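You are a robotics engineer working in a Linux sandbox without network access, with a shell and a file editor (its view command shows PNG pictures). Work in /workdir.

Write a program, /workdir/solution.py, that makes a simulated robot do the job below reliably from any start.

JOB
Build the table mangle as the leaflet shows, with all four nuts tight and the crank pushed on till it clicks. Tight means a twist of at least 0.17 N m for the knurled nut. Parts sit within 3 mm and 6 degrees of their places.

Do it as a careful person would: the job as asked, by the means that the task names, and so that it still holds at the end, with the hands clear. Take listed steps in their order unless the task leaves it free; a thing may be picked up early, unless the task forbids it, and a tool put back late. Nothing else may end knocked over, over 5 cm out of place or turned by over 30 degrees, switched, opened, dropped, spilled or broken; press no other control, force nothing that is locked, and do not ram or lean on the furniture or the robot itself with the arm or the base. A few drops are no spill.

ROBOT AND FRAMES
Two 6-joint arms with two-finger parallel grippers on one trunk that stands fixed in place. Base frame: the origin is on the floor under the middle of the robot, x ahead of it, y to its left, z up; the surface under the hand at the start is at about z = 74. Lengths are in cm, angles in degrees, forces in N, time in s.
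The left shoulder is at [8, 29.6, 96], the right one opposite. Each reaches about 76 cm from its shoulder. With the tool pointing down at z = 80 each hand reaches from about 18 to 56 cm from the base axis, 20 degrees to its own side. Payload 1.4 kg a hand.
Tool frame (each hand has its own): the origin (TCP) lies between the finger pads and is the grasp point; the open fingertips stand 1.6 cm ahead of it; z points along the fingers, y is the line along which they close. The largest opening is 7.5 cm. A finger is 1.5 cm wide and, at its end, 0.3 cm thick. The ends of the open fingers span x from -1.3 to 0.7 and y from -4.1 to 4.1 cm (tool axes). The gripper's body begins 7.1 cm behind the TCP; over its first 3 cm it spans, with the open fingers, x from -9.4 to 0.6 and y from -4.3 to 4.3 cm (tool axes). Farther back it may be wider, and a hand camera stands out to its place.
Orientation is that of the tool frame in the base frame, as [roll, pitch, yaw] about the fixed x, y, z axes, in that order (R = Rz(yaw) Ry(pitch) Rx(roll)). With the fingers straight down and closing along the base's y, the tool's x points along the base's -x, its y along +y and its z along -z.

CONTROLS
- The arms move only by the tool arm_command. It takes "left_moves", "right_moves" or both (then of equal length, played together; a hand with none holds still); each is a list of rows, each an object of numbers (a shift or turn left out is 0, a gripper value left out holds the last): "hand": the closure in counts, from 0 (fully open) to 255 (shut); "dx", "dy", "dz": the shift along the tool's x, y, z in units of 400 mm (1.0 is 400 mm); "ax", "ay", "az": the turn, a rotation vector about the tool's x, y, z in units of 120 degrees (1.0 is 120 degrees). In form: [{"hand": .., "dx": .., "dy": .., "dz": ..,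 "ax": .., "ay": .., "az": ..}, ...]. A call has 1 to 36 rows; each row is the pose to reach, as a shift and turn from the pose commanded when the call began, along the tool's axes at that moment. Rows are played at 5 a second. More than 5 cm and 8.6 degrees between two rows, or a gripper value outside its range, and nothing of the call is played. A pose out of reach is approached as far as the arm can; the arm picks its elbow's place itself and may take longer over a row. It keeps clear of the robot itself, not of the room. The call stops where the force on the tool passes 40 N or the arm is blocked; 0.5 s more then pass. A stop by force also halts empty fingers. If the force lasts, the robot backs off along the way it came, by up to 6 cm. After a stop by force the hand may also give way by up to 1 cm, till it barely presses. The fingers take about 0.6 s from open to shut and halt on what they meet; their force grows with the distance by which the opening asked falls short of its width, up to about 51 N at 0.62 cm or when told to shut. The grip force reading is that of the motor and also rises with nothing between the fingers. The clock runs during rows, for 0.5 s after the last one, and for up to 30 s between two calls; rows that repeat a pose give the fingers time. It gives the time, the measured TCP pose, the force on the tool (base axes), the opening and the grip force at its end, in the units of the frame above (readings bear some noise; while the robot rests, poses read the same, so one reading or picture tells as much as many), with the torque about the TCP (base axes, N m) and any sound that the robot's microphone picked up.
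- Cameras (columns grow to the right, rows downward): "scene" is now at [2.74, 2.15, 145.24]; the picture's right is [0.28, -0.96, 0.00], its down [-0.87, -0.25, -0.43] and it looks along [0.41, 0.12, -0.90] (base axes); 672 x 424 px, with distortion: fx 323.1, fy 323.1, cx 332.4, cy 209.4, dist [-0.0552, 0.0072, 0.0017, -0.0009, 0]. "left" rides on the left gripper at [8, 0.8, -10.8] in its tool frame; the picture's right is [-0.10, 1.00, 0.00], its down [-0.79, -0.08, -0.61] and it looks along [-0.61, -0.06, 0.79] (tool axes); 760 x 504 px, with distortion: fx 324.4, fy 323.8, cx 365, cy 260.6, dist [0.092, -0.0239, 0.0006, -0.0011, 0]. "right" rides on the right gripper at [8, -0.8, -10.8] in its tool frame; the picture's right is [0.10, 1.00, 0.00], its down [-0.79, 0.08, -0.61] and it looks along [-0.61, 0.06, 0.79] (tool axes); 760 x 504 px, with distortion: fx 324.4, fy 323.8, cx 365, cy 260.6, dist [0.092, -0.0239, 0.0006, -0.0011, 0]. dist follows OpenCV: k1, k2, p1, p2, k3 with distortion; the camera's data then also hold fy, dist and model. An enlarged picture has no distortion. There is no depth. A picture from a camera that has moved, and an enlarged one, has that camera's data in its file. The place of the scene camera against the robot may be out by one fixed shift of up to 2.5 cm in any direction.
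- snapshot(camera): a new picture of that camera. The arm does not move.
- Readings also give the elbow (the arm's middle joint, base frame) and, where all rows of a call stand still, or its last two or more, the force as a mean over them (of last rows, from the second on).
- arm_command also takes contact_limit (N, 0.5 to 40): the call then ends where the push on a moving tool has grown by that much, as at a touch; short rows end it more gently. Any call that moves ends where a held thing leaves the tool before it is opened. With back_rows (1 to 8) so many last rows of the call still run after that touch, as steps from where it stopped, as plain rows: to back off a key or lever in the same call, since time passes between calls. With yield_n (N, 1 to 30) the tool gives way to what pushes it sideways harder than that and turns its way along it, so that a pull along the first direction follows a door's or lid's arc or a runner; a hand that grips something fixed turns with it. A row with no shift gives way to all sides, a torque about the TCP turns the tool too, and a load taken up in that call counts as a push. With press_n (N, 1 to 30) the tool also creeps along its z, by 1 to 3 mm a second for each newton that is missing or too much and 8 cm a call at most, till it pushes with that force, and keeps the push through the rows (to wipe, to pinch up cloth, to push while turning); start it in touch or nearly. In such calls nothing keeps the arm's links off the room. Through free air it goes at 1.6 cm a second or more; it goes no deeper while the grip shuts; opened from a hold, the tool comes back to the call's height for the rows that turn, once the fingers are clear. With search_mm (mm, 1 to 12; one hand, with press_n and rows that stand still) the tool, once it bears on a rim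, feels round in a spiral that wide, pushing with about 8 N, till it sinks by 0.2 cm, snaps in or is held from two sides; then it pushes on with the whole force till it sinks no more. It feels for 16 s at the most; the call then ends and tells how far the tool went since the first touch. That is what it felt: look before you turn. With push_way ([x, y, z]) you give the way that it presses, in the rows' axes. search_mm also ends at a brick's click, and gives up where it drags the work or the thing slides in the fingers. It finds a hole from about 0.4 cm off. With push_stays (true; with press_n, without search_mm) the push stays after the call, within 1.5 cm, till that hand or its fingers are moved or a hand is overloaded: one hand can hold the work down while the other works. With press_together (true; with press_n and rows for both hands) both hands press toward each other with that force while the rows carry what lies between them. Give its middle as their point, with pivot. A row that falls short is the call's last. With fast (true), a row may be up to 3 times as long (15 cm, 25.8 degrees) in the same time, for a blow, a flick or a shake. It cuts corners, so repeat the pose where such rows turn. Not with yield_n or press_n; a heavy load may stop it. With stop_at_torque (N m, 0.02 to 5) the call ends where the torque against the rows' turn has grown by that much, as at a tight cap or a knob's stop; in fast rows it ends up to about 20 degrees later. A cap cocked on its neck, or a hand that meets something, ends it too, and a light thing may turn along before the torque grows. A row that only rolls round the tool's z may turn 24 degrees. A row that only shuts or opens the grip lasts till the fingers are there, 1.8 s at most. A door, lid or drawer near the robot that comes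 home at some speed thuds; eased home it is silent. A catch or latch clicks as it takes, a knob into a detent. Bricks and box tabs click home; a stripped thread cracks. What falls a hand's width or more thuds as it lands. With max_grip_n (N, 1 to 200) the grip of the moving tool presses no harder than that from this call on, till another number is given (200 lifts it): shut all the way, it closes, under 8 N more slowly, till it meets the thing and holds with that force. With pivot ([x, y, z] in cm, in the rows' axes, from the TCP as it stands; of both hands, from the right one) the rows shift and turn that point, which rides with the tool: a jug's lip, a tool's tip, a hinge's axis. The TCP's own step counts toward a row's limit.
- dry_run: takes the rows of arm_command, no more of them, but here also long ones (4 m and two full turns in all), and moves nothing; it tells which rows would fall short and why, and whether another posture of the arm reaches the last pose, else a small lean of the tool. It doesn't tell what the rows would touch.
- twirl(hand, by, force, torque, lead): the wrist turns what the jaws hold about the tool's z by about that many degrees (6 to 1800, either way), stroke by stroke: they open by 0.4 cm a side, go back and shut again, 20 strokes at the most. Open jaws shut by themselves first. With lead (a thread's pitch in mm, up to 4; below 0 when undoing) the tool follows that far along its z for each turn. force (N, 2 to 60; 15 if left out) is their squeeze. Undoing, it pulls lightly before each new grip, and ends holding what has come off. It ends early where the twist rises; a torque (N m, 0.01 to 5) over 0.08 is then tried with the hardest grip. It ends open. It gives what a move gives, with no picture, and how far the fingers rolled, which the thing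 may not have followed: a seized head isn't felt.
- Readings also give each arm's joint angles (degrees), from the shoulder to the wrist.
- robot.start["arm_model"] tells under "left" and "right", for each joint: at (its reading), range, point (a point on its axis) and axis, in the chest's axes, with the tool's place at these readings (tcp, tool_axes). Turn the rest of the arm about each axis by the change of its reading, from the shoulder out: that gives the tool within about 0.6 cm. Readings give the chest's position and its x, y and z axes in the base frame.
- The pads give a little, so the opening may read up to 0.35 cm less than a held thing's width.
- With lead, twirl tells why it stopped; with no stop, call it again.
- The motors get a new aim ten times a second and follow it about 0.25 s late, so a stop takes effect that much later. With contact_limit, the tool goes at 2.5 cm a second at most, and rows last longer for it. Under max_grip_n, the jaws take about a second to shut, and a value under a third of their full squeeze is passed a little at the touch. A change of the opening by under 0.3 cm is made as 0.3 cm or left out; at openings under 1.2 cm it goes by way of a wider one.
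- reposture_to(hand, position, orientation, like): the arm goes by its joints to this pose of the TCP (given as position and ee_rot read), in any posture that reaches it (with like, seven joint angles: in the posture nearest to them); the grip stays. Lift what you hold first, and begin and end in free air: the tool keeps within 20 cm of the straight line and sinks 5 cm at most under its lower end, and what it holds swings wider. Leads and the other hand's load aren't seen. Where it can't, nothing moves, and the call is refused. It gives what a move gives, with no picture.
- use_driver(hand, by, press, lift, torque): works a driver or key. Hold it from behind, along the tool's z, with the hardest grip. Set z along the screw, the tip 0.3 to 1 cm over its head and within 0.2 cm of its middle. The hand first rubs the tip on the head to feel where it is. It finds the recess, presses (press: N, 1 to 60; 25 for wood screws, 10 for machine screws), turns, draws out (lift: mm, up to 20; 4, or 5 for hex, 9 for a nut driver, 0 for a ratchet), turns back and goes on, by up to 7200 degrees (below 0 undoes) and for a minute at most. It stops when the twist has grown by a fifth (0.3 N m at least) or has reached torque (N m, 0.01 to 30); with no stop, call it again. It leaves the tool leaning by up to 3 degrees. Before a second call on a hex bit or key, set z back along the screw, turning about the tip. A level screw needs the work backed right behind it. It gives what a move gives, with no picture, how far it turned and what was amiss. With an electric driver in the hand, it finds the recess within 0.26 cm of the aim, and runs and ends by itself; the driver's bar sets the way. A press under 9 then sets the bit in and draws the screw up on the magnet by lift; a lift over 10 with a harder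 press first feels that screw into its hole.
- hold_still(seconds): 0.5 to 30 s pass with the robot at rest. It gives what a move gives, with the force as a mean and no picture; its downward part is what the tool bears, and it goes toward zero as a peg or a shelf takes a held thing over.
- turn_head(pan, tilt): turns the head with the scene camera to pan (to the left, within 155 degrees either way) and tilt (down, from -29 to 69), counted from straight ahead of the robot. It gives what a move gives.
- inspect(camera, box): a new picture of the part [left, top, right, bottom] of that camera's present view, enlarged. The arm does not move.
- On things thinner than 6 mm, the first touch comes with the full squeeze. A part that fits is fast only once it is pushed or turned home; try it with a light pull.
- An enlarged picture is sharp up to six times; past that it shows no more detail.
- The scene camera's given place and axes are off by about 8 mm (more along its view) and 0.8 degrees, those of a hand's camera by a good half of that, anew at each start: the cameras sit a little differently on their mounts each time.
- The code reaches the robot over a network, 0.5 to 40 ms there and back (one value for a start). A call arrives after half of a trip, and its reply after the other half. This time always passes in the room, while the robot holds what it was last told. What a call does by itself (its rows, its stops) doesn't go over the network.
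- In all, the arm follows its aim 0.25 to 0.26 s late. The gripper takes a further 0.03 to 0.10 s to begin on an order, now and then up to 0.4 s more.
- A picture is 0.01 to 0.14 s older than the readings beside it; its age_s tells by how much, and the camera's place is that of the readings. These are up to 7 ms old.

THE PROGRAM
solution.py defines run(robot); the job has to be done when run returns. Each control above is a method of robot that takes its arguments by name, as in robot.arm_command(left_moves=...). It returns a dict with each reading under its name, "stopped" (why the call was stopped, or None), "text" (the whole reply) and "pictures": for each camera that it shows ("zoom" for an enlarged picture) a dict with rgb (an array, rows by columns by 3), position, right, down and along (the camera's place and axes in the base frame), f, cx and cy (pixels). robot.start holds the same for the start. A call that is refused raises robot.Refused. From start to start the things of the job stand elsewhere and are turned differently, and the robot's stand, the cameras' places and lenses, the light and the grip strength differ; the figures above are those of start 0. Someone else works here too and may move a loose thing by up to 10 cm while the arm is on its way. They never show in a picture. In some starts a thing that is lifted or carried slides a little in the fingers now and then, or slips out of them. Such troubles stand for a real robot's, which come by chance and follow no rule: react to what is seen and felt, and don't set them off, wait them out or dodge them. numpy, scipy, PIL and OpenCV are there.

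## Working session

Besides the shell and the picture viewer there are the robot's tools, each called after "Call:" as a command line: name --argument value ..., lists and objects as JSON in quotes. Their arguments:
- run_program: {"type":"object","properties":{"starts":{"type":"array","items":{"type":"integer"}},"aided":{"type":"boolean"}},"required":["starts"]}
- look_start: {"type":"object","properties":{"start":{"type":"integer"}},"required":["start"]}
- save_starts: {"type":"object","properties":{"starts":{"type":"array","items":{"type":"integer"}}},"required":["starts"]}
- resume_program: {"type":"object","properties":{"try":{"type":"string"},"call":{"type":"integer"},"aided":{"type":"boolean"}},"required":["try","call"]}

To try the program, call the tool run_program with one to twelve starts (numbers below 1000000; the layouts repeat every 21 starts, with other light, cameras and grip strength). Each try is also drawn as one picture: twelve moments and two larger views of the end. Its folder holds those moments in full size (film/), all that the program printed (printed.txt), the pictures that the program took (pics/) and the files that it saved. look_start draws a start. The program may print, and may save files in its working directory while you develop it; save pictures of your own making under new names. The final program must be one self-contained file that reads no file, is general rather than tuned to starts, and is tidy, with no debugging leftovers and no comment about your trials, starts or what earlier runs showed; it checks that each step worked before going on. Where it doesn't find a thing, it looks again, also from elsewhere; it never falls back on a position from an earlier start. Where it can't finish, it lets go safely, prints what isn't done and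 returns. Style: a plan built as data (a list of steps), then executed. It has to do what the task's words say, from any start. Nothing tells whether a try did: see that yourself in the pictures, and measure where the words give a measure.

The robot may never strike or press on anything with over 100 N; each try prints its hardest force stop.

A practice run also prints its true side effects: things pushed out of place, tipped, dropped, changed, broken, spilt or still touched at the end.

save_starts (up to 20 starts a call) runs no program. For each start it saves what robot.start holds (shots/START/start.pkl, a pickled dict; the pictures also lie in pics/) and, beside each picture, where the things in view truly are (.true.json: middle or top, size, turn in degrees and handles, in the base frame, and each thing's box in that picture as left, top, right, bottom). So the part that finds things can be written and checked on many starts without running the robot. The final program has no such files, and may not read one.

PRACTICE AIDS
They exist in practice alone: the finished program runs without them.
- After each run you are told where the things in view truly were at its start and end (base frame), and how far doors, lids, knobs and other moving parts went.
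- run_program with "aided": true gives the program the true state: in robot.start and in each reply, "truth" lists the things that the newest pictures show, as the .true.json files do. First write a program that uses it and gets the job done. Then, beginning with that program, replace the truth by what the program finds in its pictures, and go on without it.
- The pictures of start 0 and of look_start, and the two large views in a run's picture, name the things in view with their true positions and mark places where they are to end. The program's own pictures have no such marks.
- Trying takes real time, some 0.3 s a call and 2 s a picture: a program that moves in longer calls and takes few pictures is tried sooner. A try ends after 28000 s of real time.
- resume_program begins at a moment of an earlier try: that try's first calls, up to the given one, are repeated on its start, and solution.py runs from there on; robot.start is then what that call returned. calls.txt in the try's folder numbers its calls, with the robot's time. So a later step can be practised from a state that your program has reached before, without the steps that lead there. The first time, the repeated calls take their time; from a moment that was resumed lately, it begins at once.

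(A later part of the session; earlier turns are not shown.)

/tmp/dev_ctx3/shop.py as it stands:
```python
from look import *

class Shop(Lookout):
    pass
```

```bash
cd /workdir; cat dev/move.py
```

```text
from shop import *

# ---------------------------------------------------------------- moving things over the table

GYRATION, FRAME_FRICTION, RUN_UP, DETOUR = 13., 24., 6., 45
FINGERTIP = np.array([0.25, 0, 1.47])
STRIDES = 2 * np.exp(1j * np.radians(np.arange(0, 360, 15)))
LANE = Shape([box(-16.5, 16.5, -10.5, 10.5, 0, 8)])
FOOTPRINT = np.vstack([line_of(a, b, 1.6)[1:] for loop in [rounded(14.95, 7.43, 2)[::3]] for a, b in zip(loop, np.roll(loop, 1, 0))] +
                      [[(x, y) for x in (-13.3, -11.7, 11.7, 13.3) for y in (-9.4, 9.4)]]) @ (1, 1j)
HOLDS = np.array([x + 1j * y for x in (CHEEK, -CHEEK) for y in (2.4, -2.4, BOARD_PEG, -BOARD_PEG)])
HOLD_OF_GRIP = np.abs((FRAME.grips[:, :2, 3] @ (1, 1j))[:, None] - HOLDS).argmin(1)
CROSS = [(0, 0), (1, 0), (-1, 0), (0, 1), (0, -1)]
PLAYS = {RAIL: (0.06, 0.06, 0.04), BOARD: (0.06, 0.06, 0.04), DRIVE_ROLLER: (0.4, 0.06, 0.06), TOP_ROLLER: (0.4, 0.06, 0.06)}
MOVABLE = {RAIL: 1.5, PAN: 2.5, BOARD: 3., CRANK: 4., WOOD: 1., BRASS: 1., SPRING: 1., NUT: 1.}


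def dragged(middle, facing, hold, step):
    """The frame after a short drag by one of its points. Places and directions on the table are complex numbers."""
    lever = facing * hold
    turn = np.exp(1j * (step * lever.conj()).imag / (GYRATION ** 2 + np.abs(lever) ** 2))
    return middle + step + lever * (1 - turn), facing * turn


def drag_force(lever, step):
    """The force that makes the frame follow such a drag."""
    spin_rate = (step * lever.conj()).imag / (GYRATION ** 2 + np.abs(lever) ** 2)
    slide = step - 1j * spin_rate * lever
    return FRAME_FRICTION * slide / np.hypot(np.abs(slide), GYRATION * spin_rate)


def frame_pose(middle, facing):
    return on_table([middle.real, middle.imag, np.angle(facing, deg=True)])


def discomfort(middle, facing):
    """How badly a place of the frame suits the work of the left arm on it."""
    out = middle - foot('left')[:2] @ (1, 1j)
    studs = np.abs(out[..., None] + facing[..., None] * HOLDS[[0, 1, 4, 5]])
    skew = np.abs((facing * out.conj()).real) / np.abs(out)
    return ((np.maximum(0, studs - 40) / 6) ** 2 + (np.maximum(0, 26 - studs) / 3) ** 2).sum(-1) + (np.maximum(0, np.abs(out) - 37) / 3) ** 2 + (skew / 0.45) ** 2


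@lru_cache(None)
def frame_grip_table(side):
    """For each hold, distance and heading of the frame, the grips that an arm can take, as bits."""
    distance, angle = np.meshgrid(np.arange(90.), np.radians(np.arange(0, 360, 5)), indexing='ij')
    F = np.tile(np.eye(4), distance.shape + (1, 1))
    F[..., :3, :3], F[..., 0, 3], F[..., 1:3, 3] = spin(2, angle), foot(side)[0] + distance, (foot(side)[1], TABLE)
    table = np.zeros((len(HOLDS),) + distance.shape, np.int64)
    for g, hold in enumerate(HOLD_OF_GRIP):
        table[hold] |= (solve_joints(side, F @ FRAME.grips[g])[1] > 9) << np.sum(HOLD_OF_GRIP[:g] == hold)
    return table


def frame_grips_at(middle, facing, hold):
    """The grips, as bits, that the arms can take on a hold of the frame."""
    bits = 0
    for side in SIDES:
        out = middle - foot(side)[:2] @ (1, 1j)
        angle = np.round(np.angle(facing / out, deg=True) / 5).astype(int) % 72
        bits = bits << 30 | frame_grip_table(side)[hold, np.minimum(89, np.round(np.abs(out)).astype(int)), angle]
    return bits


def fingertip_poses(points, directions, rng):
    """Tool poses with the shut fingertips at some points and along some directions, rolled at random."""
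    z = unit(directions)
    x = unit(np.cross(z, rng.normal(size=z.shape)))
    T = np.tile(np.eye(4), (len(z), 1, 1))
    T[:, :3, :3] = np.stack([x, np.cross(z, x), z], -1)
    T[:, :3, 3] = points - T[:, :3, :3] @ FINGERTIP
    return T


class Drag:
    """A straight pull on a hold of the frame, with the places that the frame passes."""

    def __init__(self, middle, facing, hold, way, count):
        self.hold, self.way, self.step, self.places = hold, way, STRIDES[way], [(middle, facing)]
        for _ in range(count):
            self.places.append(dragged(*self.places[-1], HOLDS[hold], self.step))
        self.poses = np.array([frame_pose(*place) for place in self.places])


class Mover(Shop):
    """Drags the frame, and whatever else is out of reach, to where the hands can work."""

    def side_view(self, *things):
        """Pictures (one or none) of the frame and some things from the scene camera, its pose fitted to the frame."""
        frame = self.frame
        view = self.scene_view(np.vstack([apply(t.T, t.shape.corners) for t in (frame, *things)]), 1.5, 0.)
        score, known = 0., self.frame_in_scene
        if np.less(gap(known, frame.T), (1.5, 3)).all():
            score, T, _ = best_fit([view], frame.shape, [known], stiffness(0.5, 0.6), 0.1, self.cover(frame), fine=0.05)
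        if score < 0.45:
            starts = [on_table(level(frame.T)) @ shift(a, b) for a in (-0.7, 0, 0.7) for b in (-0.7, 0, 0.7)]
            score, T, _ = best_fit([view], frame.shape, starts, stiffness(0.8, 1.), 0.3, self.cover(frame), 3, 0.05)
        trace('side', score, untwist(inv(frame.T) @ T) * UNITS)  #DEV
        if score < 0.3:
            return []
        self.frame_in_scene, view.T = T, frame.T @ inv(T) @ view.T
        return [view]

    def see_frame(self, views, spread, side=(), arm=None, without=None):
        """Brings the frame's pose up to date as a hand's camera sees it. Returns how well the pictures bear it out.

        The large parts on the frame count as well, and so do the arm's fingers and their load, which a side view shows."""
        frame, bundle, centre = self.frame, Bundle(), shift(*self.frame.shape.centre)
        hold = stiffness((spread, spread, 0.1 + spread / 3), (0.2 + spread, 0.2 + spread, 0.2 + 2 * spread), centre)
        anchor = shift(*frame.centre[:2], TABLE) @ turn_z(level(frame.T)[2]) if spread > 0.2 else frame.T
        body = bundle.add(0, anchor, hold, frame.shape, self.cover(frame))
        bundle.places[body] = frame.T
        for thing in self.things:
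            if thing.place is not None and thing.kind in PLAYS and thing is not without:
                bundle.add(body, thing.place, stiffness(PLAYS[thing.kind], 0.25), thing.shape, self.cover(thing))
        for view in views:
            bundle.carry(view, 0)
        for view in side:
            bundle.carry(view, bundle.add(body, np.eye(4), stiffness(0.15, 0.3, centre)))
        if arm:
            things = [(t.shape, t.T, 0.05) for t in self.things if t.place is not None or t in (frame, arm.held)]
            fingers_body = bundle.add(0, views[0].tool, stiffness(0.08, 0.3), hand(arm.opening)[0], things, side)
            if arm.held:
                slide = 0.06 if arm.held.kind is SPRING else 0.25
                held = bundle.add(fingers_body, between_pads(arm.in_hand, arm.grip), self.hold_of(arm, slide, 20 * slide), arm.held.shape, self.cover(arm.held))
                bundle.places[held] = arm.in_hand
        bundle.watch(160)
        first, sights, fits = bundle.places, bundle.sights, []
        for reach in (spread, 3 * spread):
            bundle.sights = sights
            for start in [anchor @ shift(a * reach, b * reach) for a, b in CROSS] if reach > 0.2 else [frame.T]:
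                bundle.arrange(first[:body] + [start] + first[body + 1:])
                bundle.fit(np.geomspace(max(0.2, 1.5 * reach), 0.12, 3))
                fits.append((bundle.merit(0.04), bundle.places))
            bundle.arrange(max(fits, key=lambda f: f[0])[1])
            bundle.watch(500)
            bundle.fit((0.1, 0.07))
            T, of_frame = bundle.pose(body), [body in (k, tie[0]) for k, tie in enumerate(bundle.ties)]
            score = bundle.share(0.04, [s for s in bundle.sights if of_frame[s[0]] == (s[2] in views)])
            if score > 0.45:
                break
        trace('frame', score, untwist(inv(frame.T) @ T) * UNITS, 'merits', np.array([f[0] for f in fits]), view=views[0], items=[(s[1], bundle.pose(s[0])) for s in bundle.sights if s[2] is views[0]])  #DEV
        for view in side: trace('sided', view=view, items=[(s[1], bundle.pose(s[0])) for s in bundle.sights if s[2] is view])  #DEV
        if score > 0.25:
            self.set_frame(T)
            if arm and arm.held:
                arm.held.T = bundle.pose(held)
                arm.in_hand = inv(views[0].tool) @ arm.held.T
        return score

    def chart(self, things, margin):
        """For each cell of the table, as bits, which of some things lie within a margin; the last bit is for all else."""
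        cells = np.stack(np.meshgrid(*map(np.arange, CELLS), indexing='ij'), -1) * CELL + CORNER
        fixed = [(t.shape, t.T) for t in self.things if t not in things and t is not self.frame]
        chart = ((Relief(fixed).under(cells, margin) > TABLE + 0.1) | (inset(self.outline, cells) < margin - 1)) << len(things)
        for bit, thing in enumerate(things):
            heights = np.zeros(CELLS, np.float32)
            stamp(heights, thing.shape, thing.T)
            chart |= (cv2.dilate(heights, disc(margin / CELL)) > 0) << bit
        return chart

    def frame_ways(self, banned, fixed, thrift):
        """The best series of drags for the frame, and the things that lie in its way.

        Some first drags are banned, some things are fixed, and a gain of less than thrift is not worth a drag."""
        things = [t for t in self.of_kind(*MOVABLE) if t not in fixed]
        prices, hard, soft = [MOVABLE[t.kind] for t in things], self.chart(things, 0.3), self.chart(things, 1.4)

        def met(chart, middle, facing):
            points = middle[..., None] + facing[..., None] * FOOTPRINT
            return np.bitwise_or.reduce(chart[cell_of(np.stack([points.real, points.imag], -1))], -1)

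        def price(bits):
            return sum(p * (bits >> bit & 1) for bit, p in enumerate(prices))

        middle, facing = (self.frame.T[:2, [3, 0]].T @ (1, 1j))[:, None]
        hold = np.arange(len(HOLDS))[:, None]
        best, close = (discomfort(middle, facing)[0] - thrift, [], 0), met(soft, middle, facing) & ~(1 << len(things))
        costs, struck, ways = np.zeros(1), np.zeros(1, int), [[]]
        for depth in range(6):
            m, f, cost, bits = (a[:, None, None] + np.zeros((len(HOLDS), len(STRIDES)), a.dtype) for a in (middle, facing, costs, struck))
            grips, layers = frame_grips_at(m, f, hold), []
            cost += 0.5 + 0.1 * (np.abs(HOLDS.imag) < 5)[:, None]
            for k in banned * (depth == 0):
                cost[0][k] = np.inf
            for _ in range(11):
                m, f = dragged(m, f, HOLDS[hold], STRIDES)
                grips = grips & frame_grips_at(m, f, hold)
                pushing = np.maximum(0, -(STRIDES / (f * HOLDS[hold].real)).real * CHEEK / 2)
                live = np.nonzero((grips > 0) & np.isfinite(cost))
                touched, near = met(hard, m[live], f[live]), met(soft, m[live], f[live])
                bits, cost, before = bits.copy(), np.full(cost.shape, np.inf), cost[live]
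                bits[live] |= touched | near & ~close
                cost[live] = np.where(touched >> len(things), np.inf, before + 0.04 + 0.15 * pushing[live] + 0.6 * (near >> len(things)) + 0.2 * (near & close > 0))
                layers.append((m, f, cost, bits))
            m, f, cost, bits = map(np.array, zip(*layers))
            live = np.nonzero(np.isfinite(cost))
            m, f, cost, bits = m[live], f[live], cost[live], bits[live]
            total = cost + price(bits) + discomfort(m, f)
            cells = np.c_[m.real / 3, m.imag / 3, np.angle(f) * 6].round()[np.argsort(total)]
            chosen = np.argsort(total)[np.sort(np.unique(cells, axis=0, return_index=True)[1])[:300]]
            if not len(chosen):
                break
            ways = [ways[b] + [(middle[b], facing[b], h, d, n + 1)] for n, b, h, d in np.transpose(live)[chosen]]
            middle, facing, costs, struck = m[chosen], f[chosen], cost[chosen], bits[chosen]
            best = min(best, (total[chosen[0]], ways[0], struck[0]), key=lambda b: b[0])
        trace('ways', best[0], len(best[1]))  #DEV
        return [Drag(*drag) for drag in best[1]], [t for bit, t in enumerate(things) if best[2] >> bit & 1]

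    def grip_for(self, drag):
        """The arm and the number of the grip that suit a drag best, or None."""
        options, around, whole = [], self.relief(self.frame), self.relief()
        for arm in self.arms:
            for g in np.nonzero(HOLD_OF_GRIP == drag.hold)[0]:
                tools, opening = drag.poses @ FRAME.grips[g], FRAME.widths[g] + FRAME.spare
                q, room = arm.joints(np.concatenate([tools[[0, -1]] @ shift(z=-RUN_UP), tools]))
                if room.min() > 3 and not arm.shuns(tools[0]) and arm.free(q[0], whole, opening, shy=False):
                    if arm.free(q, around, opening, 0.4, shy=False).all():
                        options.append((FRAME.costs[g] + 0.3 * max(0, 15 - room.min()), arm, g))
        return min(options, key=lambda o: o[0])[1:] if options else None

    def drag_frame(self, drag, arm, g):
        """Grips the frame and pulls it along."""
        frame, grip, width = self.frame, FRAME.grips[g], FRAME.widths[g]
        arm.shunned.append(frame.T @ grip)
        self.go(arm, frame.T @ grip @ shift(z=-RUN_UP), width + FRAME.spare)
        self.follow_frame(arm, 0.8)
        arm.reach(frame.T @ grip @ shift(z=-3))
        self.follow_frame(arm, 0.2)
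        arrived = arm.feel(frame.T @ grip)
        if arrived:
            arm.close()
        trace('frame grip', arm.side, g, arm['width'], untwist(inv(frame.T @ grip) @ arm.T) * UNITS, np.array(arm['wrist_force']))  #DEV
        if arrived and abs(arm['width'] + 0.1 - width) < 0.5:
            arm.shunned.pop()
            start, held, share, lift = frame.T @ inv(drag.poses[0]), inv(frame.T) @ arm.T, 0.85, 2.
            for (_, facing), T in zip(drag.places, start @ drag.poses):
                force = share * drag_force(facing * HOLDS[drag.hold], drag.step)
                stopped = arm.push(T @ held, np.array([force.real, force.imag, lift]))
                lift = np.clip(lift + 0.4 * arm['wrist_force'][2], 0, 9)
                trace('drag', force.real, force.imag, np.array(arm['wrist_force']), np.array(arm['torque']), arm['width'], (arm.T - T @ held)[:3, 3], rvec(arm.T @ inv(T @ held)) * 57.3, *frame_truth(self, T))  #DEV
                share = np.clip(share + 0.06 * ((T @ held - arm.T)[:2, 3] @ (1, 1j) / drag.step).real, 0.5, 1.2)
                if stopped or gap(arm.T, T @ held)[0] > 3 or arm['width'] < width - 0.7:
                    break
            for _ in range(2):
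                arm.push(arm.T, 0 * UP)
            self.set_frame(on_table(level(arm.T @ inv(held))))
        else:
            arm.commanded = arm.measured
        arm.open(width + FRAME.spare)
        arm.withdraw(arm.aim @ shift(z=-RUN_UP))
        arm.settle()
        self.follow_frame(arm, 1.5)
        trace('dragged', level(frame.T) - level(drag.poses[-1]), *frame_truth(self, frame.T))  #DEV

    def follow_frame(self, arm, spread):
        if self.see_frame([arm.look()], spread) < 0.3:
            raise Astray('the frame is not where it was')
        self.set_frame(on_table(level(self.frame.T)) if spread > 1 else self.frame.T)

    def detours(self, thing, around):
        """For the shifts of a thing on a grid of centimetres, the length of the way on to where it lies free and handy."""
        slides = table_grid(1., (-DETOUR, -DETOUR), (DETOUR + 1, DETOUR + 1)) - (0, 0, TABLE)
        moved = slides[:, :, None] + apply(thing.T, thing.kind.skin[::1 + len(thing.kind.skin) // 100])
        passable, roomy = ((around.under(moved, margin) < moved[..., 2] + 0.3).all(-1) for margin in (0.4, 2.5))
        distance = np.min([np.linalg.norm((slides + thing.centre - foot(side))[..., :2], axis=-1) for side in SIDES], 0)
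        lengths = np.where(roomy & (inset(self.outline, moved).min(-1) > 2), 6 * np.maximum(0, np.abs(distance - 37) - 5), 300.)
        for _ in range(2 * DETOUR):
            lengths = np.where(passable, np.minimum(lengths, cv2.erode(lengths, disc(1)) + 1), 300.)
        return lengths

    def nudge_ways(self, thing):
        """Free straight slides of a thing, those first after which it is best to be gripped."""
        around, points, ways = self.relief(thing), apply(thing.T, thing.kind.skin), []
        detours = self.detours(thing, around)
        for direction in section(circle(1, n=24), 2, 0):
            for length in range(1, 15):
                moved = points + length * direction
                if (around.under(moved, min(1.2, 0.2 * length)) > moved[:, 2] + 0.3).any() or inset(self.outline, moved).min() < min(0, length - 6):
                    break
                if length in (4, 8, 14):
                    cost = self.taking_cost(thing, shift(*length * direction) @ thing.T, around)
                    detour = detours[tuple(np.round(DETOUR + length * direction[:2]).astype(int))]
                    ways.append((cost + min(detour, 20) / 4 if np.isfinite(cost) else 14 + detour / 4, length * direction))
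        return [way for _, way in sorted(ways, key=lambda w: w[0])]

    def hook_for(self, thing, slide, n=60000):
        """The cost, the arm and the tool's pose with which the shut fingertips best slide a thing some way."""
        u, options, direction = self.rng.uniform, [], unit(slide)
        alone, around, whole = Relief([(thing.shape, thing.T)]), self.relief(thing), self.relief()
        across, rim = np.cross(UP, direction), apply(thing.T, thing.kind.skin)
        tips = rim[self.rng.integers(len(rim), size=n)] - direction * u(0.5, 4.5, (n, 1))
        tips[:, 2] = around.under(tips, 0.6) + u(0.35, 1.4, n)
        tips = tips[tips[:, 2] > alone.under(tips, 0.4)]
        for arm in self.arms:
            n, outward = len(tips), np.radians(heading(thing.centre - foot(arm.side)))
            lean = np.radians(u(0, 68, n))
            swing = outward + u(-1, 1, n) * np.interp(lean, (0.4, 0.9), (np.pi, 0.4))
            T = fingertip_poses(tips, np.c_[np.sin(lean) * np.cos(swing), np.sin(lean) * np.sin(swing), -np.cos(lean)], self.rng)
            T = T[arm.joints(T)[1] > 2][:2500]
            q, room = arm.joints(np.array([T, raised(T, 3), *(shift(*slide * share) @ T for share in (0.5, 1.2))]))
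            ok = np.nonzero(room.min(0) > 1.8)[0]
            ok = ok[arm.free(q[0, ok], whole, 0, 0.15, shy=False)]
            ok = ok[arm.free(q[2:, ok], around, 0, 0.1, shy=False).all(0)]
            points = apply(shift(*2 * direction) @ T[ok], hand(0)[1])
            bite = (alone.under(points, 0.1) - points[..., 2]).clip(0) * (hand(0)[1][:, 2] > -2)
            offset = np.abs(((points - rim.mean(0)) @ across * bite).sum(1)) / (bite.sum(1) + 1e-9)
            cost = (5 * offset / thing.shape.radius + 0.5 / (bite.max(1, initial=0) + 1e-9) + 2 * (1 + T[ok, 2, 2]) +
                    0.1 * np.maximum(0, 10 - room[:, ok].min(0)))
            options += [(c, arm, U) for c, U in zip(cost, T[ok]) if c < 8]
        return min(options, key=lambda o: o[0], default=(np.inf, None, None))

    def nudge(self, thing):
        """Slides a thing that cannot be gripped to a better place with the shut fingertips."""
        options = []
        for rank, slide in enumerate(self.nudge_ways(thing)):
            cost, arm, T = self.hook_for(thing, slide)
            options += [(cost + 0.2 * rank, arm, T, slide)] if arm else []
            if len(options) == 4:
                break
        if not options:
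            self.lose(thing)
            raise NoGrip(f'the {thing.kind.name} is out of reach')
        cost, arm, T, slide = min(options, key=lambda o: o[0])
        trace('nudge', thing.kind.name, cost, arm.side, slide, T[:3, 3] - thing.centre, T[:3, 2])  #DEV
        hook = inv(thing.T) @ T
        self.go(arm, raised(T, 3), 0.)
        self.confirm(arm, thing)
        T = pose(T, apply(thing.T, hook[:3, 3]))
        T = next(U for U in (shift(*unit(slide) * k) @ T for k in np.arange(0, 3, 0.1)) if arm.joints(raised(U, 2))[1] > 1)
        arm.sag = np.zeros(6)
        arm.reach(raised(T, 1.5))
        if arm.feel(T):
            arm.feel(shift(*slide * 1.15) @ raised(T, 0.1 - min(0.7, apply(T, FINGERTIP)[2] - self.ground(T[:3, 3])[2] - 0.35)), limit=25.)
        trace('nudged', (arm.T - T)[:3, 3], np.array(arm['wrist_force']))  #DEV
        thing.T = shift(*(arm.T - T)[:2, 3] * 0.85) @ thing.T
        arm.withdraw(raised(arm.T, 5))
        self.lose(thing, arm)

    def taking_cost(self, thing, T, relief):
        """What the best grip on a thing would cost if it lay at some pose."""
        station = Station(thing.kind, T, self.arms, relief)
        for k in range(len(self.arms)):
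            station.check(k)
        return station.taking().min()

    def fetch(self, things, goals):
        """Like bring, but a thing that no hand can take is nudged."""
        try:
            return self.bring(things, goals)
        except NoGrip:
            stuck = [t for t in things if t in self.things and not np.isfinite(self.taking_cost(t, t.T, self.relief(t)))]
            if stuck:
                self.nudge(stuck[self.rng.integers(len(stuck))])
            raise

    def clear_away(self, thing, keep_off):
        """Sets a thing down somewhere off some shapes."""
        relief = self.relief(thing)
        stops = [Station(thing.kind, T, self.arms, relief, cost=c) for c, T in self.free_poses(thing, keep_off)]
        if not stops:
            raise NoGrip(f'there is no room to set the {thing.kind.name} aside')
        arm, _, T = self.fetch([thing], stops)
        self.put(arm, T)

    def place_frame(self):
        """Clears the way and drags the frame till it stands where the arms can work on it."""
        banned, fixed, count, thrift = [], [], len(self.things), 0.3
        for _ in range(40):
            if len(self.things) < count:
                self.take_stock(PARTS)
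            count = len(self.things)
            drags, things = self.frame_ways(banned, fixed, thrift)
            trace('way', [(int(d.hold), int(np.angle(d.step, deg=True)), 2 * len(d.poses) - 2) for d in drags], [t.kind.name for t in things])  #DEV
            if not drags:
                return
            drag, choice = drags[0], self.grip_for(drags[0])
            if things:
                thing = min(things, key=lambda t: t.shape.radius)
                try:
                    self.clear_away(thing, [(LANE, T) for drag in drags for T in drag.poses[::-2]])
                except NoGrip:
                    fixed.append(thing)
            elif choice:
                self.drag_frame(drag, *choice)
                banned, thrift = [], thrift + 0.15
            else:
                banned.append((drag.hold, drag.way if sum(hold == drag.hold for hold, _ in banned) < 2 else slice(None)))
```

```bash
cd /workdir; cat dev/shop.py
```

```text
from look import *

# ---------------------------------------------------------------- taking and putting

UP = np.array([0., 0, 1])
REGRIP_COST, TIPPED_COST, SHUNNED_COST, BLIND_COST = 6., 1.5, 4., 4.


def lean_of(T):
    """How far tools lean forward about their closing line."""
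    return np.degrees(np.arctan2(-T[..., 2, 0], -T[..., 2, 2]))


def off_table(T):
    """Tools turned back into the leans that keep the hand off the table."""
    excess = lean_of(T) - np.clip(lean_of(T), -30, 50)
    out = np.array(T)
    out[..., :3, :3] = T[..., :3, :3] @ spin(1, np.radians(excess))
    return out, np.abs(excess)


def over(T, height):
    """Poses of the tool above some grips, in the plane of the pads."""
    out = np.array(T)
    out[..., :3, 3] += unit(UP - T[..., 2, 1, None] * T[..., :3, 1]) * height
    return out


def between_pads(in_hand, grip):
    """The nearest pose in the hand that the pads allow: that of the grip but for a slide and a swing."""
    return twist(untwist(in_hand @ grip) * (1, 0, 1, 0, 1, 0)) @ inv(grip)


class Station:
    """A pose of a part, and what each turn and grip costs each arm there; infinite where it cannot be used.

    A loose part is lifted from there, any other goes through some motions."""

    def __init__(self, kind, T, arms, relief, motions=None, spare=None, cost=0.):
        loose = motions is None
        self.kind, self.T, self.arms, self.relief, self.way = kind, T, arms, relief, UP if loose else unit(motions[1, :3, 3])
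        self.openings = np.minimum(FULL_OPENING, kind.widths + (spare or kind.spare))
        tools = T @ kind.turns[:, None] @ kind.grips
        tools, self.tipped = off_table(tools) if loose else (tools, np.zeros(tools.shape[:2]))
        roll, lean = np.abs(tools[..., 2, 1]), np.abs(lean_of(tools))
        self.usable = (self.tipped < (20 if kind.small else 3)) & (roll < 0.55) & (lean < 51)
        tools = tools[self.usable]
        self.paths = np.array([over(tools, height) for height in (0, 1.5, 3.5, 6)]) if loose else motions[:, None] @ tools
        self.paths[..., 2, 3] += self.tipped[self.usable] / 50
        base = (cost + kind.costs / 2 + (lean / 25) ** 2 + 8 * roll + TIPPED_COST * (self.tipped > 3))[self.usable]
        self.costs, self.checked = np.full((len(arms),) + roll.shape, np.inf), [False] * len(arms)
        for costs, arm in zip(self.costs, arms):
            room = arm.joints(self.paths[[0, *range(3, len(self.paths))]])[1].min(0, initial=99)
            cramped = (0.25 if loose else 0.7) * np.maximum(0, 12 - room)
            costs[self.usable] = np.where(room > 2.5, base + cramped + SHUNNED_COST * arm.shuns(self.paths[0]), np.inf)

    def check(self, k):
        """Rules out the grips with which an arm would touch something, or its camera would look the wrong way."""
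        arm, costs = self.arms[k], self.costs[k][self.usable]
        openings = np.broadcast_to(self.openings, self.usable.shape)[self.usable]
        for opening in np.unique(openings):
            index = np.nonzero(np.isfinite(costs) & (openings == opening))[0]
            q = arm.joints(self.paths[:, index])[0]
            for margin, cost in ((0., np.inf), (0.15, 0.8), (0.4, 0.3)):
                costs[index[~arm.free(q, self.relief, opening, margin, shy=False).all(0)]] += cost
        cameras = self.paths[-1] @ arm.mount
        eyes = cameras[:, :3, 3]
        costs += BLIND_COST * ROBOT_BODY.blocks(apply(self.T, self.kind.shape.centre) + 0 * eyes, eyes, 0.5)
        costs[cameras[:, :3, 2] @ self.way > 0.1] = np.inf
        self.costs[k][self.usable], self.checked[k] = costs, True

    def taking(self):
        return np.where(self.tipped > 3, np.inf, self.costs)


def cheapest(stations, extra=0.):
    """The station, and the numbers of the arm, the turn and the grip, that cost least."""
    while True:
        station = min(stations, key=lambda s: (s.costs + extra).min())
        k, turn, g = np.unravel_index(np.argmin(station.costs + extra), station.costs.shape)
        if not np.isfinite((station.costs + extra)[k, turn, g]):
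            raise NoGrip(f'no pose of the hand suits the {station.kind.name}')
        if station.checked[k]:
            return station, k, turn, g
        station.check(k)


def cheapest_legs(start, stops, goals):
    """Carries (arm's number, grip, from, to) from the start to one of the goals, by way of at most three stops."""
    while True:
        layers, totals = [[start]], []
        lying, back = np.zeros(1), []
        for _ in range(4 if stops else 1):
            held = lying[:, None, None] + np.array([s.taking().min(1) for s in layers[-1]])
            done = held.min(0) + np.array([s.costs.min(1) for s in goals])
            totals.append((done.min(), len(layers), np.unravel_index(np.argmin(done), done.shape)))
            back.append(held.argmin(0))
            if stops:
                put = (held.min(0) + np.array([s.costs.min(1) for s in stops])).reshape(len(stops), -1)
                lying = put.min(1) + REGRIP_COST
                back.append(np.array(np.unravel_index(put.argmin(1), held.shape[1:])).T)
                layers.append(stops)
        total, count, (index, k, g) = min(totals, key=lambda t: t[0])
        if not np.isfinite(total):
            return None, total
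        legs, end = [], goals[index]
        for n in reversed(range(count)):
            index = back[2 * n][k, g]
            legs.insert(0, (k, g, layers[n][index], end))
            if n:
                end, (k, g) = stops[index], back[2 * n - 1][index]
        unchecked = [(s, k) for k, _, *ends in legs for s in ends if not s.checked[k]]
        if not unchecked:
            return legs, total
        unchecked[0][0].check(unchecked[0][1])


class Shop(Lookout):
    """Takes things up and puts them down."""

    def pictured(self, arm, thing, spare):
        return arm.look(apply(thing.T, thing.shape.corners), spare)

    def refine(self, thing, views, spread):
        """Brings the pose of a thing that lies still up to date."""
        steps = np.arange(-2, 3) * spread / 2
        hold = stiffness((spread, spread, 0.2), (1.2, 1.2, 8 * spread + 1), pose(thing.T[:3, :3].T, thing.shape.centre))
        starts = [shift(a, b) @ thing.T for a in steps for b in steps] if spread > 0.3 else [thing.T]
        score, T, _ = best_fit(views, thing.shape, starts, hold, max(0.1, spread / 3), self.cover(thing), 4, 0.04, thing.T)
        trace('refine', thing.kind.name, score, T[:3, 3] - thing.T[:3, 3], gap(T, thing.T)[1], view=views[0], items=[(thing.shape, T)])  #DEV
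        thing.T = at_height(views[0], thing.shape, T, thing.centre[2]) if thing.kind is SPRING else T
        return score

    def lose(self, thing, arm=None):
        """Strikes a thing off the map, and looks for it from where an arm stands."""
        self.things.remove(thing)
        self.seen &= np.linalg.norm((self.grid - thing.centre)[..., :2], axis=-1) > 14 + thing.shape.radius
        self.last_place, self.dropped = thing.centre, thing.kind.small and self.in_frame(thing)
        if arm and thing.kind.small:
            arm.open(FULL_OPENING)
            self.take_in(self.scan(arm.look(), self.ground(thing.centre), arm.tint, detail=13),
                         lambda point: self.scan(arm.look(point[None], 3.5), point, arm.tint), 35)

    def rival(self, scan, thing):
        """The small part that a scan shows best near a thing, or None."""
        found = self.identify(scan, thing.kind.paint, thing.centre, 1., 4)
        for point in scan.blobs(thing.kind.paint):
            if 0.8 < np.linalg.norm((point - thing.centre)[:2]) < 3.5 and not (found and found.score > 0.5):
                found = max(found, self.identify(scan, thing.kind.paint, point, 1., 4), key=lambda t: t.score if t else 0)
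        return found

    def confirm(self, arm, thing):
        """Looks closely at a loose thing. Raises Trouble if it does not lie as the map had it."""
        kind, before = thing.kind, thing.T
        view = self.pictured(arm, thing, 2.5)
        scan = self.scan(view, thing.centre, arm.tint, thing, detail=28 if kind.small else 18)
        thing.score, shown = self.refine(thing, [view], 0.8 if kind.small else 1.), 1.
        if not self.in_frame(thing):
            thing.score, shown = scan.agreement(kind, thing.T, 0.04 if kind.small else 0.07)
            found = self.rival(scan, thing) if kind.small and shown > 0.5 else None
            trace('confirm', kind.name, thing.score, shown, *([found.kind.name, found.score, likeness(kind, found.T, thing.T)] if found else []))  #DEV
            if found and found.score > max(0.25, thing.score + 0.03):
                if kind is WOOD and found.T[:3, 2] @ before[:3, 2] < -0.5:
                    found.T = found.T @ TURNED_OVER
                T = found.kind.nearest(found.T, before)
                if found.kind is not kind or gap(T, before)[1] > 14:
                    self.things[self.things.index(thing)] = found
                    raise Trouble(f'the {kind.name} lies otherwise than it seemed')
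                thing.score, thing.T = found.score, T
                self.refine(thing, [view], 0.2)
        if shown < 0.2:
            thing.T = before
        elif thing.score < (0.2 if kind is SPRING else 0.28):
            thing.T = before
            self.lose(thing, arm)
            raise Trouble(f'the {kind.name} is no longer where it was')
        elif likeness(kind, thing.T, before) > (2 if kind.small else 2.5):
            raise Trouble(f'the {kind.name} has been moved')
        elif kind is WOOD and shown > 0.8 and seat_misread(view, thing.T):
            thing.T = thing.T @ TURNED_OVER
            raise Trouble(f'the seat of the {kind.name} is on its other face')

    def check_grip(self, arm):
        """Raises Trouble if the held thing has left the fingers."""
        if arm['width'] < arm.width - 0.6:
            thing, arm.held = arm.held, None
            thing.T = arm.T @ arm.in_hand
            self.lose(thing, arm)
            raise Trouble(f'the {thing.kind.name} has slipped out of the fingers')

    def take(self, arm, thing, grip, width):
        """Grips a thing after looking at it again, and lifts it."""
        kind = thing.kind
        arm.shunned.append(thing.T @ grip)
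        self.go(arm, over(thing.T @ grip, 6), width + kind.spare)
        arm.shunned.pop()
        self.confirm(arm, thing)
        arm.reach(over(thing.T @ grip, 2.2))
        before, view = thing.T, self.pictured(arm, thing, 0.8)
        if len(in_sight(view, thing.shape, thing.T)[0]) > 40 and self.refine(thing, [view], 0.15) < 0.3:
            thing.T = before
            arm.withdraw(over(arm.aim, 4))
            self.lose(thing, arm)
            raise Trouble(f'the {kind.name} has been moved')
        if not arm.feel(thing.T @ grip) or gap(arm.T, thing.T @ grip)[0] > 0.6:
            arm.shunned.append(thing.T @ grip)
            arm.commanded = arm.measured
            arm.withdraw(over(arm.aim, 6))
            raise Trouble(f'the fingers met something on their way round the {kind.name}')
        arm.close()
        trace('gripped', kind.name, arm['width'], arm['finger_force'], untwist(inv(thing.T @ grip) @ arm.T) * UNITS)  #DEV
        if abs(arm['width'] + 0.1 - width) > 0.4:
            arm.open(width + kind.spare)
            arm.withdraw(over(arm.aim, 6))
            raise Trouble(f'the fingers did not close on the {kind.name}')
        arm.held, arm.grip, arm.width, arm.in_hand = thing, grip, arm['width'], between_pads(inv(arm.T) @ thing.T, grip)
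        arm.destination = arm.T
        arm.withdraw(over(arm.aim, 4))
        self.check_grip(arm)

    def hold_of(self, arm, slide, swing):
        """What is known of a held thing's pose: the pads fix it but for a slide and a swing between them."""
        return stiffness((slide, 0.04, slide), (0.6, swing, 0.6), inv(arm.in_hand))

    def see_held(self, arm, views, slide):
        """Measures how a thing lies in the fingers. Returns whether it was made out."""
        thing, T = arm.held, views[0].tool
        steps = np.arange(-1, 2) if slide > 0.2 else [0]
        swings = np.arange(-2, 3) * 6 * slide if slide > (0.6 if thing.kind is SPRING else 0.2) else [0]
        in_hand = between_pads(arm.in_hand, arm.grip) if slide > 0.2 else arm.in_hand
        starts = [T @ shift(a * slide, 0, b * slide) @ turn_y(c) @ in_hand for a in steps for b in steps for c in swings]
        hold = self.hold_of(arm, slide, 0.3 if thing.kind is SPRING else 20 * slide)
        score, U, _ = best_fit(views, thing.shape, starts, hold, max(0.06, slide / 3), self.cover(thing), 5, 0.035, T @ in_hand)
        trace('held', thing.kind.name, score, untwist(inv(T) @ U @ arm.grip) * UNITS, view=views[-1], items=[(thing.shape, U), (self.frame.shape, self.frame.T)])  #DEV
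        if score < (0.45 if slide < 0.2 else 0.38 if slide < 1 else 0.25):
            return False
        if thing.kind is SPRING:
            U = at_height(views[0], thing.shape, U, apply(T @ arm.in_hand, thing.shape.centre)[2])
        thing.T, arm.in_hand = U, inv(T) @ U
        return True

    def put(self, arm, T):
        """Sets the held thing down at a pose on the table."""
        thing = arm.held
        for height in (4, 0):
            goals = [off_table(U)[0] for U in (T @ inv(arm.in_hand), *between(T @ inv(arm.in_hand), T @ arm.grip, 9., 5.))]
            goals = [raised(U, height + TABLE + 0.03 - apply(U @ arm.in_hand, thing.shape.corners)[:, 2].min()) for U in goals]
            goal = next((U for U in goals if arm.joints(U)[1] > 1), goals[-1])
            if height:
                self.go(arm, goal)
                self.check_grip(arm)
                thing.T = arm.T @ arm.in_hand
                views = [self.pictured(arm, thing, 2.)]
                any(self.see_held(arm, views, slide) for slide in (0.4, 1.2))
        arm.feel(goal)
        thing.T, arm.held = T, None
        arm.open(arm.width + thing.kind.spare)
        arm.withdraw(over(arm.aim, 6))

    def put_down(self, arm):
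        """Sets the held thing down on the nearest bare spot that suits the grip."""
        thing, relief = arm.held, self.relief()
        thing.T = arm.T @ arm.in_hand
        others = np.full((2, 1, len(thing.kind.grips)), np.inf)
        others[self.arms.index(arm), :, np.argmin(np.abs(thing.kind.grips - arm.grip).sum((1, 2)))] = 0
        stop, _, turn, _ = cheapest([Station(thing.kind, T, self.arms, relief, cost=c) for c, T in self.free_poses(thing)], others)
        self.put(arm, stop.T @ thing.kind.turns[turn])

    def free_poses(self, thing, keep_off=(), count=420):
        """Poses in which a thing could be set down on bare table within reach, each with a cost."""
        kind, relief = thing.kind, Relief([(t.shape, t.T) for t in self.things if t is not thing] + list(keep_off))
        spots = self.grid[inset(self.outline, self.grid) > 3][::2]
        left, right = (np.interp(np.linalg.norm((spots - foot(side))[:, :2], axis=-1), (19, 25, 45, 56), (0, 1, 1, 0))
                       for side in SIDES)
        spots, ease = spots[left + right > 0], (left + right + 6 * left * right)[left + right > 0]
        lying = [turn_z(yaw) @ rest for rest in kind.stands for yaw in kind.yaws(rest, 30)]
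        poses = []
        for R in lying:
            points = spots[:, None] + apply(R, kind.skin[::1 + len(kind.skin) // 90]) * (1, 1, 0)
            room = sum((relief.under(points, margin) < TABLE + 0.05).all(1) for margin in (1.4, 3., 5.))
            weight = ease * room ** 2 * (inset(self.outline, points).min(1) > 1.5)
            for k in np.argsort(self.rng.exponential(size=len(spots)) / (weight + 1e-9))[:min(60, count // len(lying))]:
                if weight[k]:
                    poses.append((0.4 * (3 - room[k]) + np.linalg.norm(spots[k] - thing.centre) / 80, shift(*spots[k]) @ R))
        return poses

    def legs_for(self, things, goals):
        """The thing that is best got to one of some stations, and its carries."""
        starts = [Station(t.kind, t.T, self.arms, self.relief(t)) for t in things]
        ways = [cheapest_legs(start, [], goals) for start in starts]
        for k, (thing, start) in enumerate(zip(things, starts)):
            if min(cost for _, cost in ways) > REGRIP_COST + 1 and np.isfinite(start.taking()).any():
                stops = [Station(thing.kind, T, self.arms, start.relief, cost=c) for c, T in self.free_poses(thing)]
                ways[k] = cheapest_legs(start, stops, goals)
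        k = int(np.argmin([cost for _, cost in ways]))
        if ways[k][0] is None:
            raise NoGrip(f'no grip is to be had on the {things[0].kind.name}')
        return things[k], starts[k], *ways[k]

    def bring(self, things, goals):
        """Gets one of some things into a hand with a grip that suits one of some stations, regripping if need be.

        Returns the arm, the station and the pose that the thing is to have there."""
        kind = things[0].kind
        for _ in range(7):
            thing, start, legs, cost = self.legs_for(things, goals)
            k, g, _, end = legs[0]
            arm, grip, width = self.arms[k], kind.grips[g], kind.widths[g]
            thing.T = thing.T @ kind.turns[np.argmin(start.taking()[k, :, g])]
            T = end.T @ kind.turns[np.argmin(end.costs[k, :, g])]
            trace('legs', kind.name, len(legs), cost, arm.side, 'leans', lean_of(thing.T @ grip), lean_of(T @ grip), thing.centre, T[:3, 3])  #DEV
            self.take(arm, thing, grip, width)
            arm.destination = T @ grip
            if len(legs) == 1:
                return arm, end, T
            self.put(arm, T)
            things = [thing]
        raise Trouble(f'the {kind.name} does not come to lie as it should')
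```

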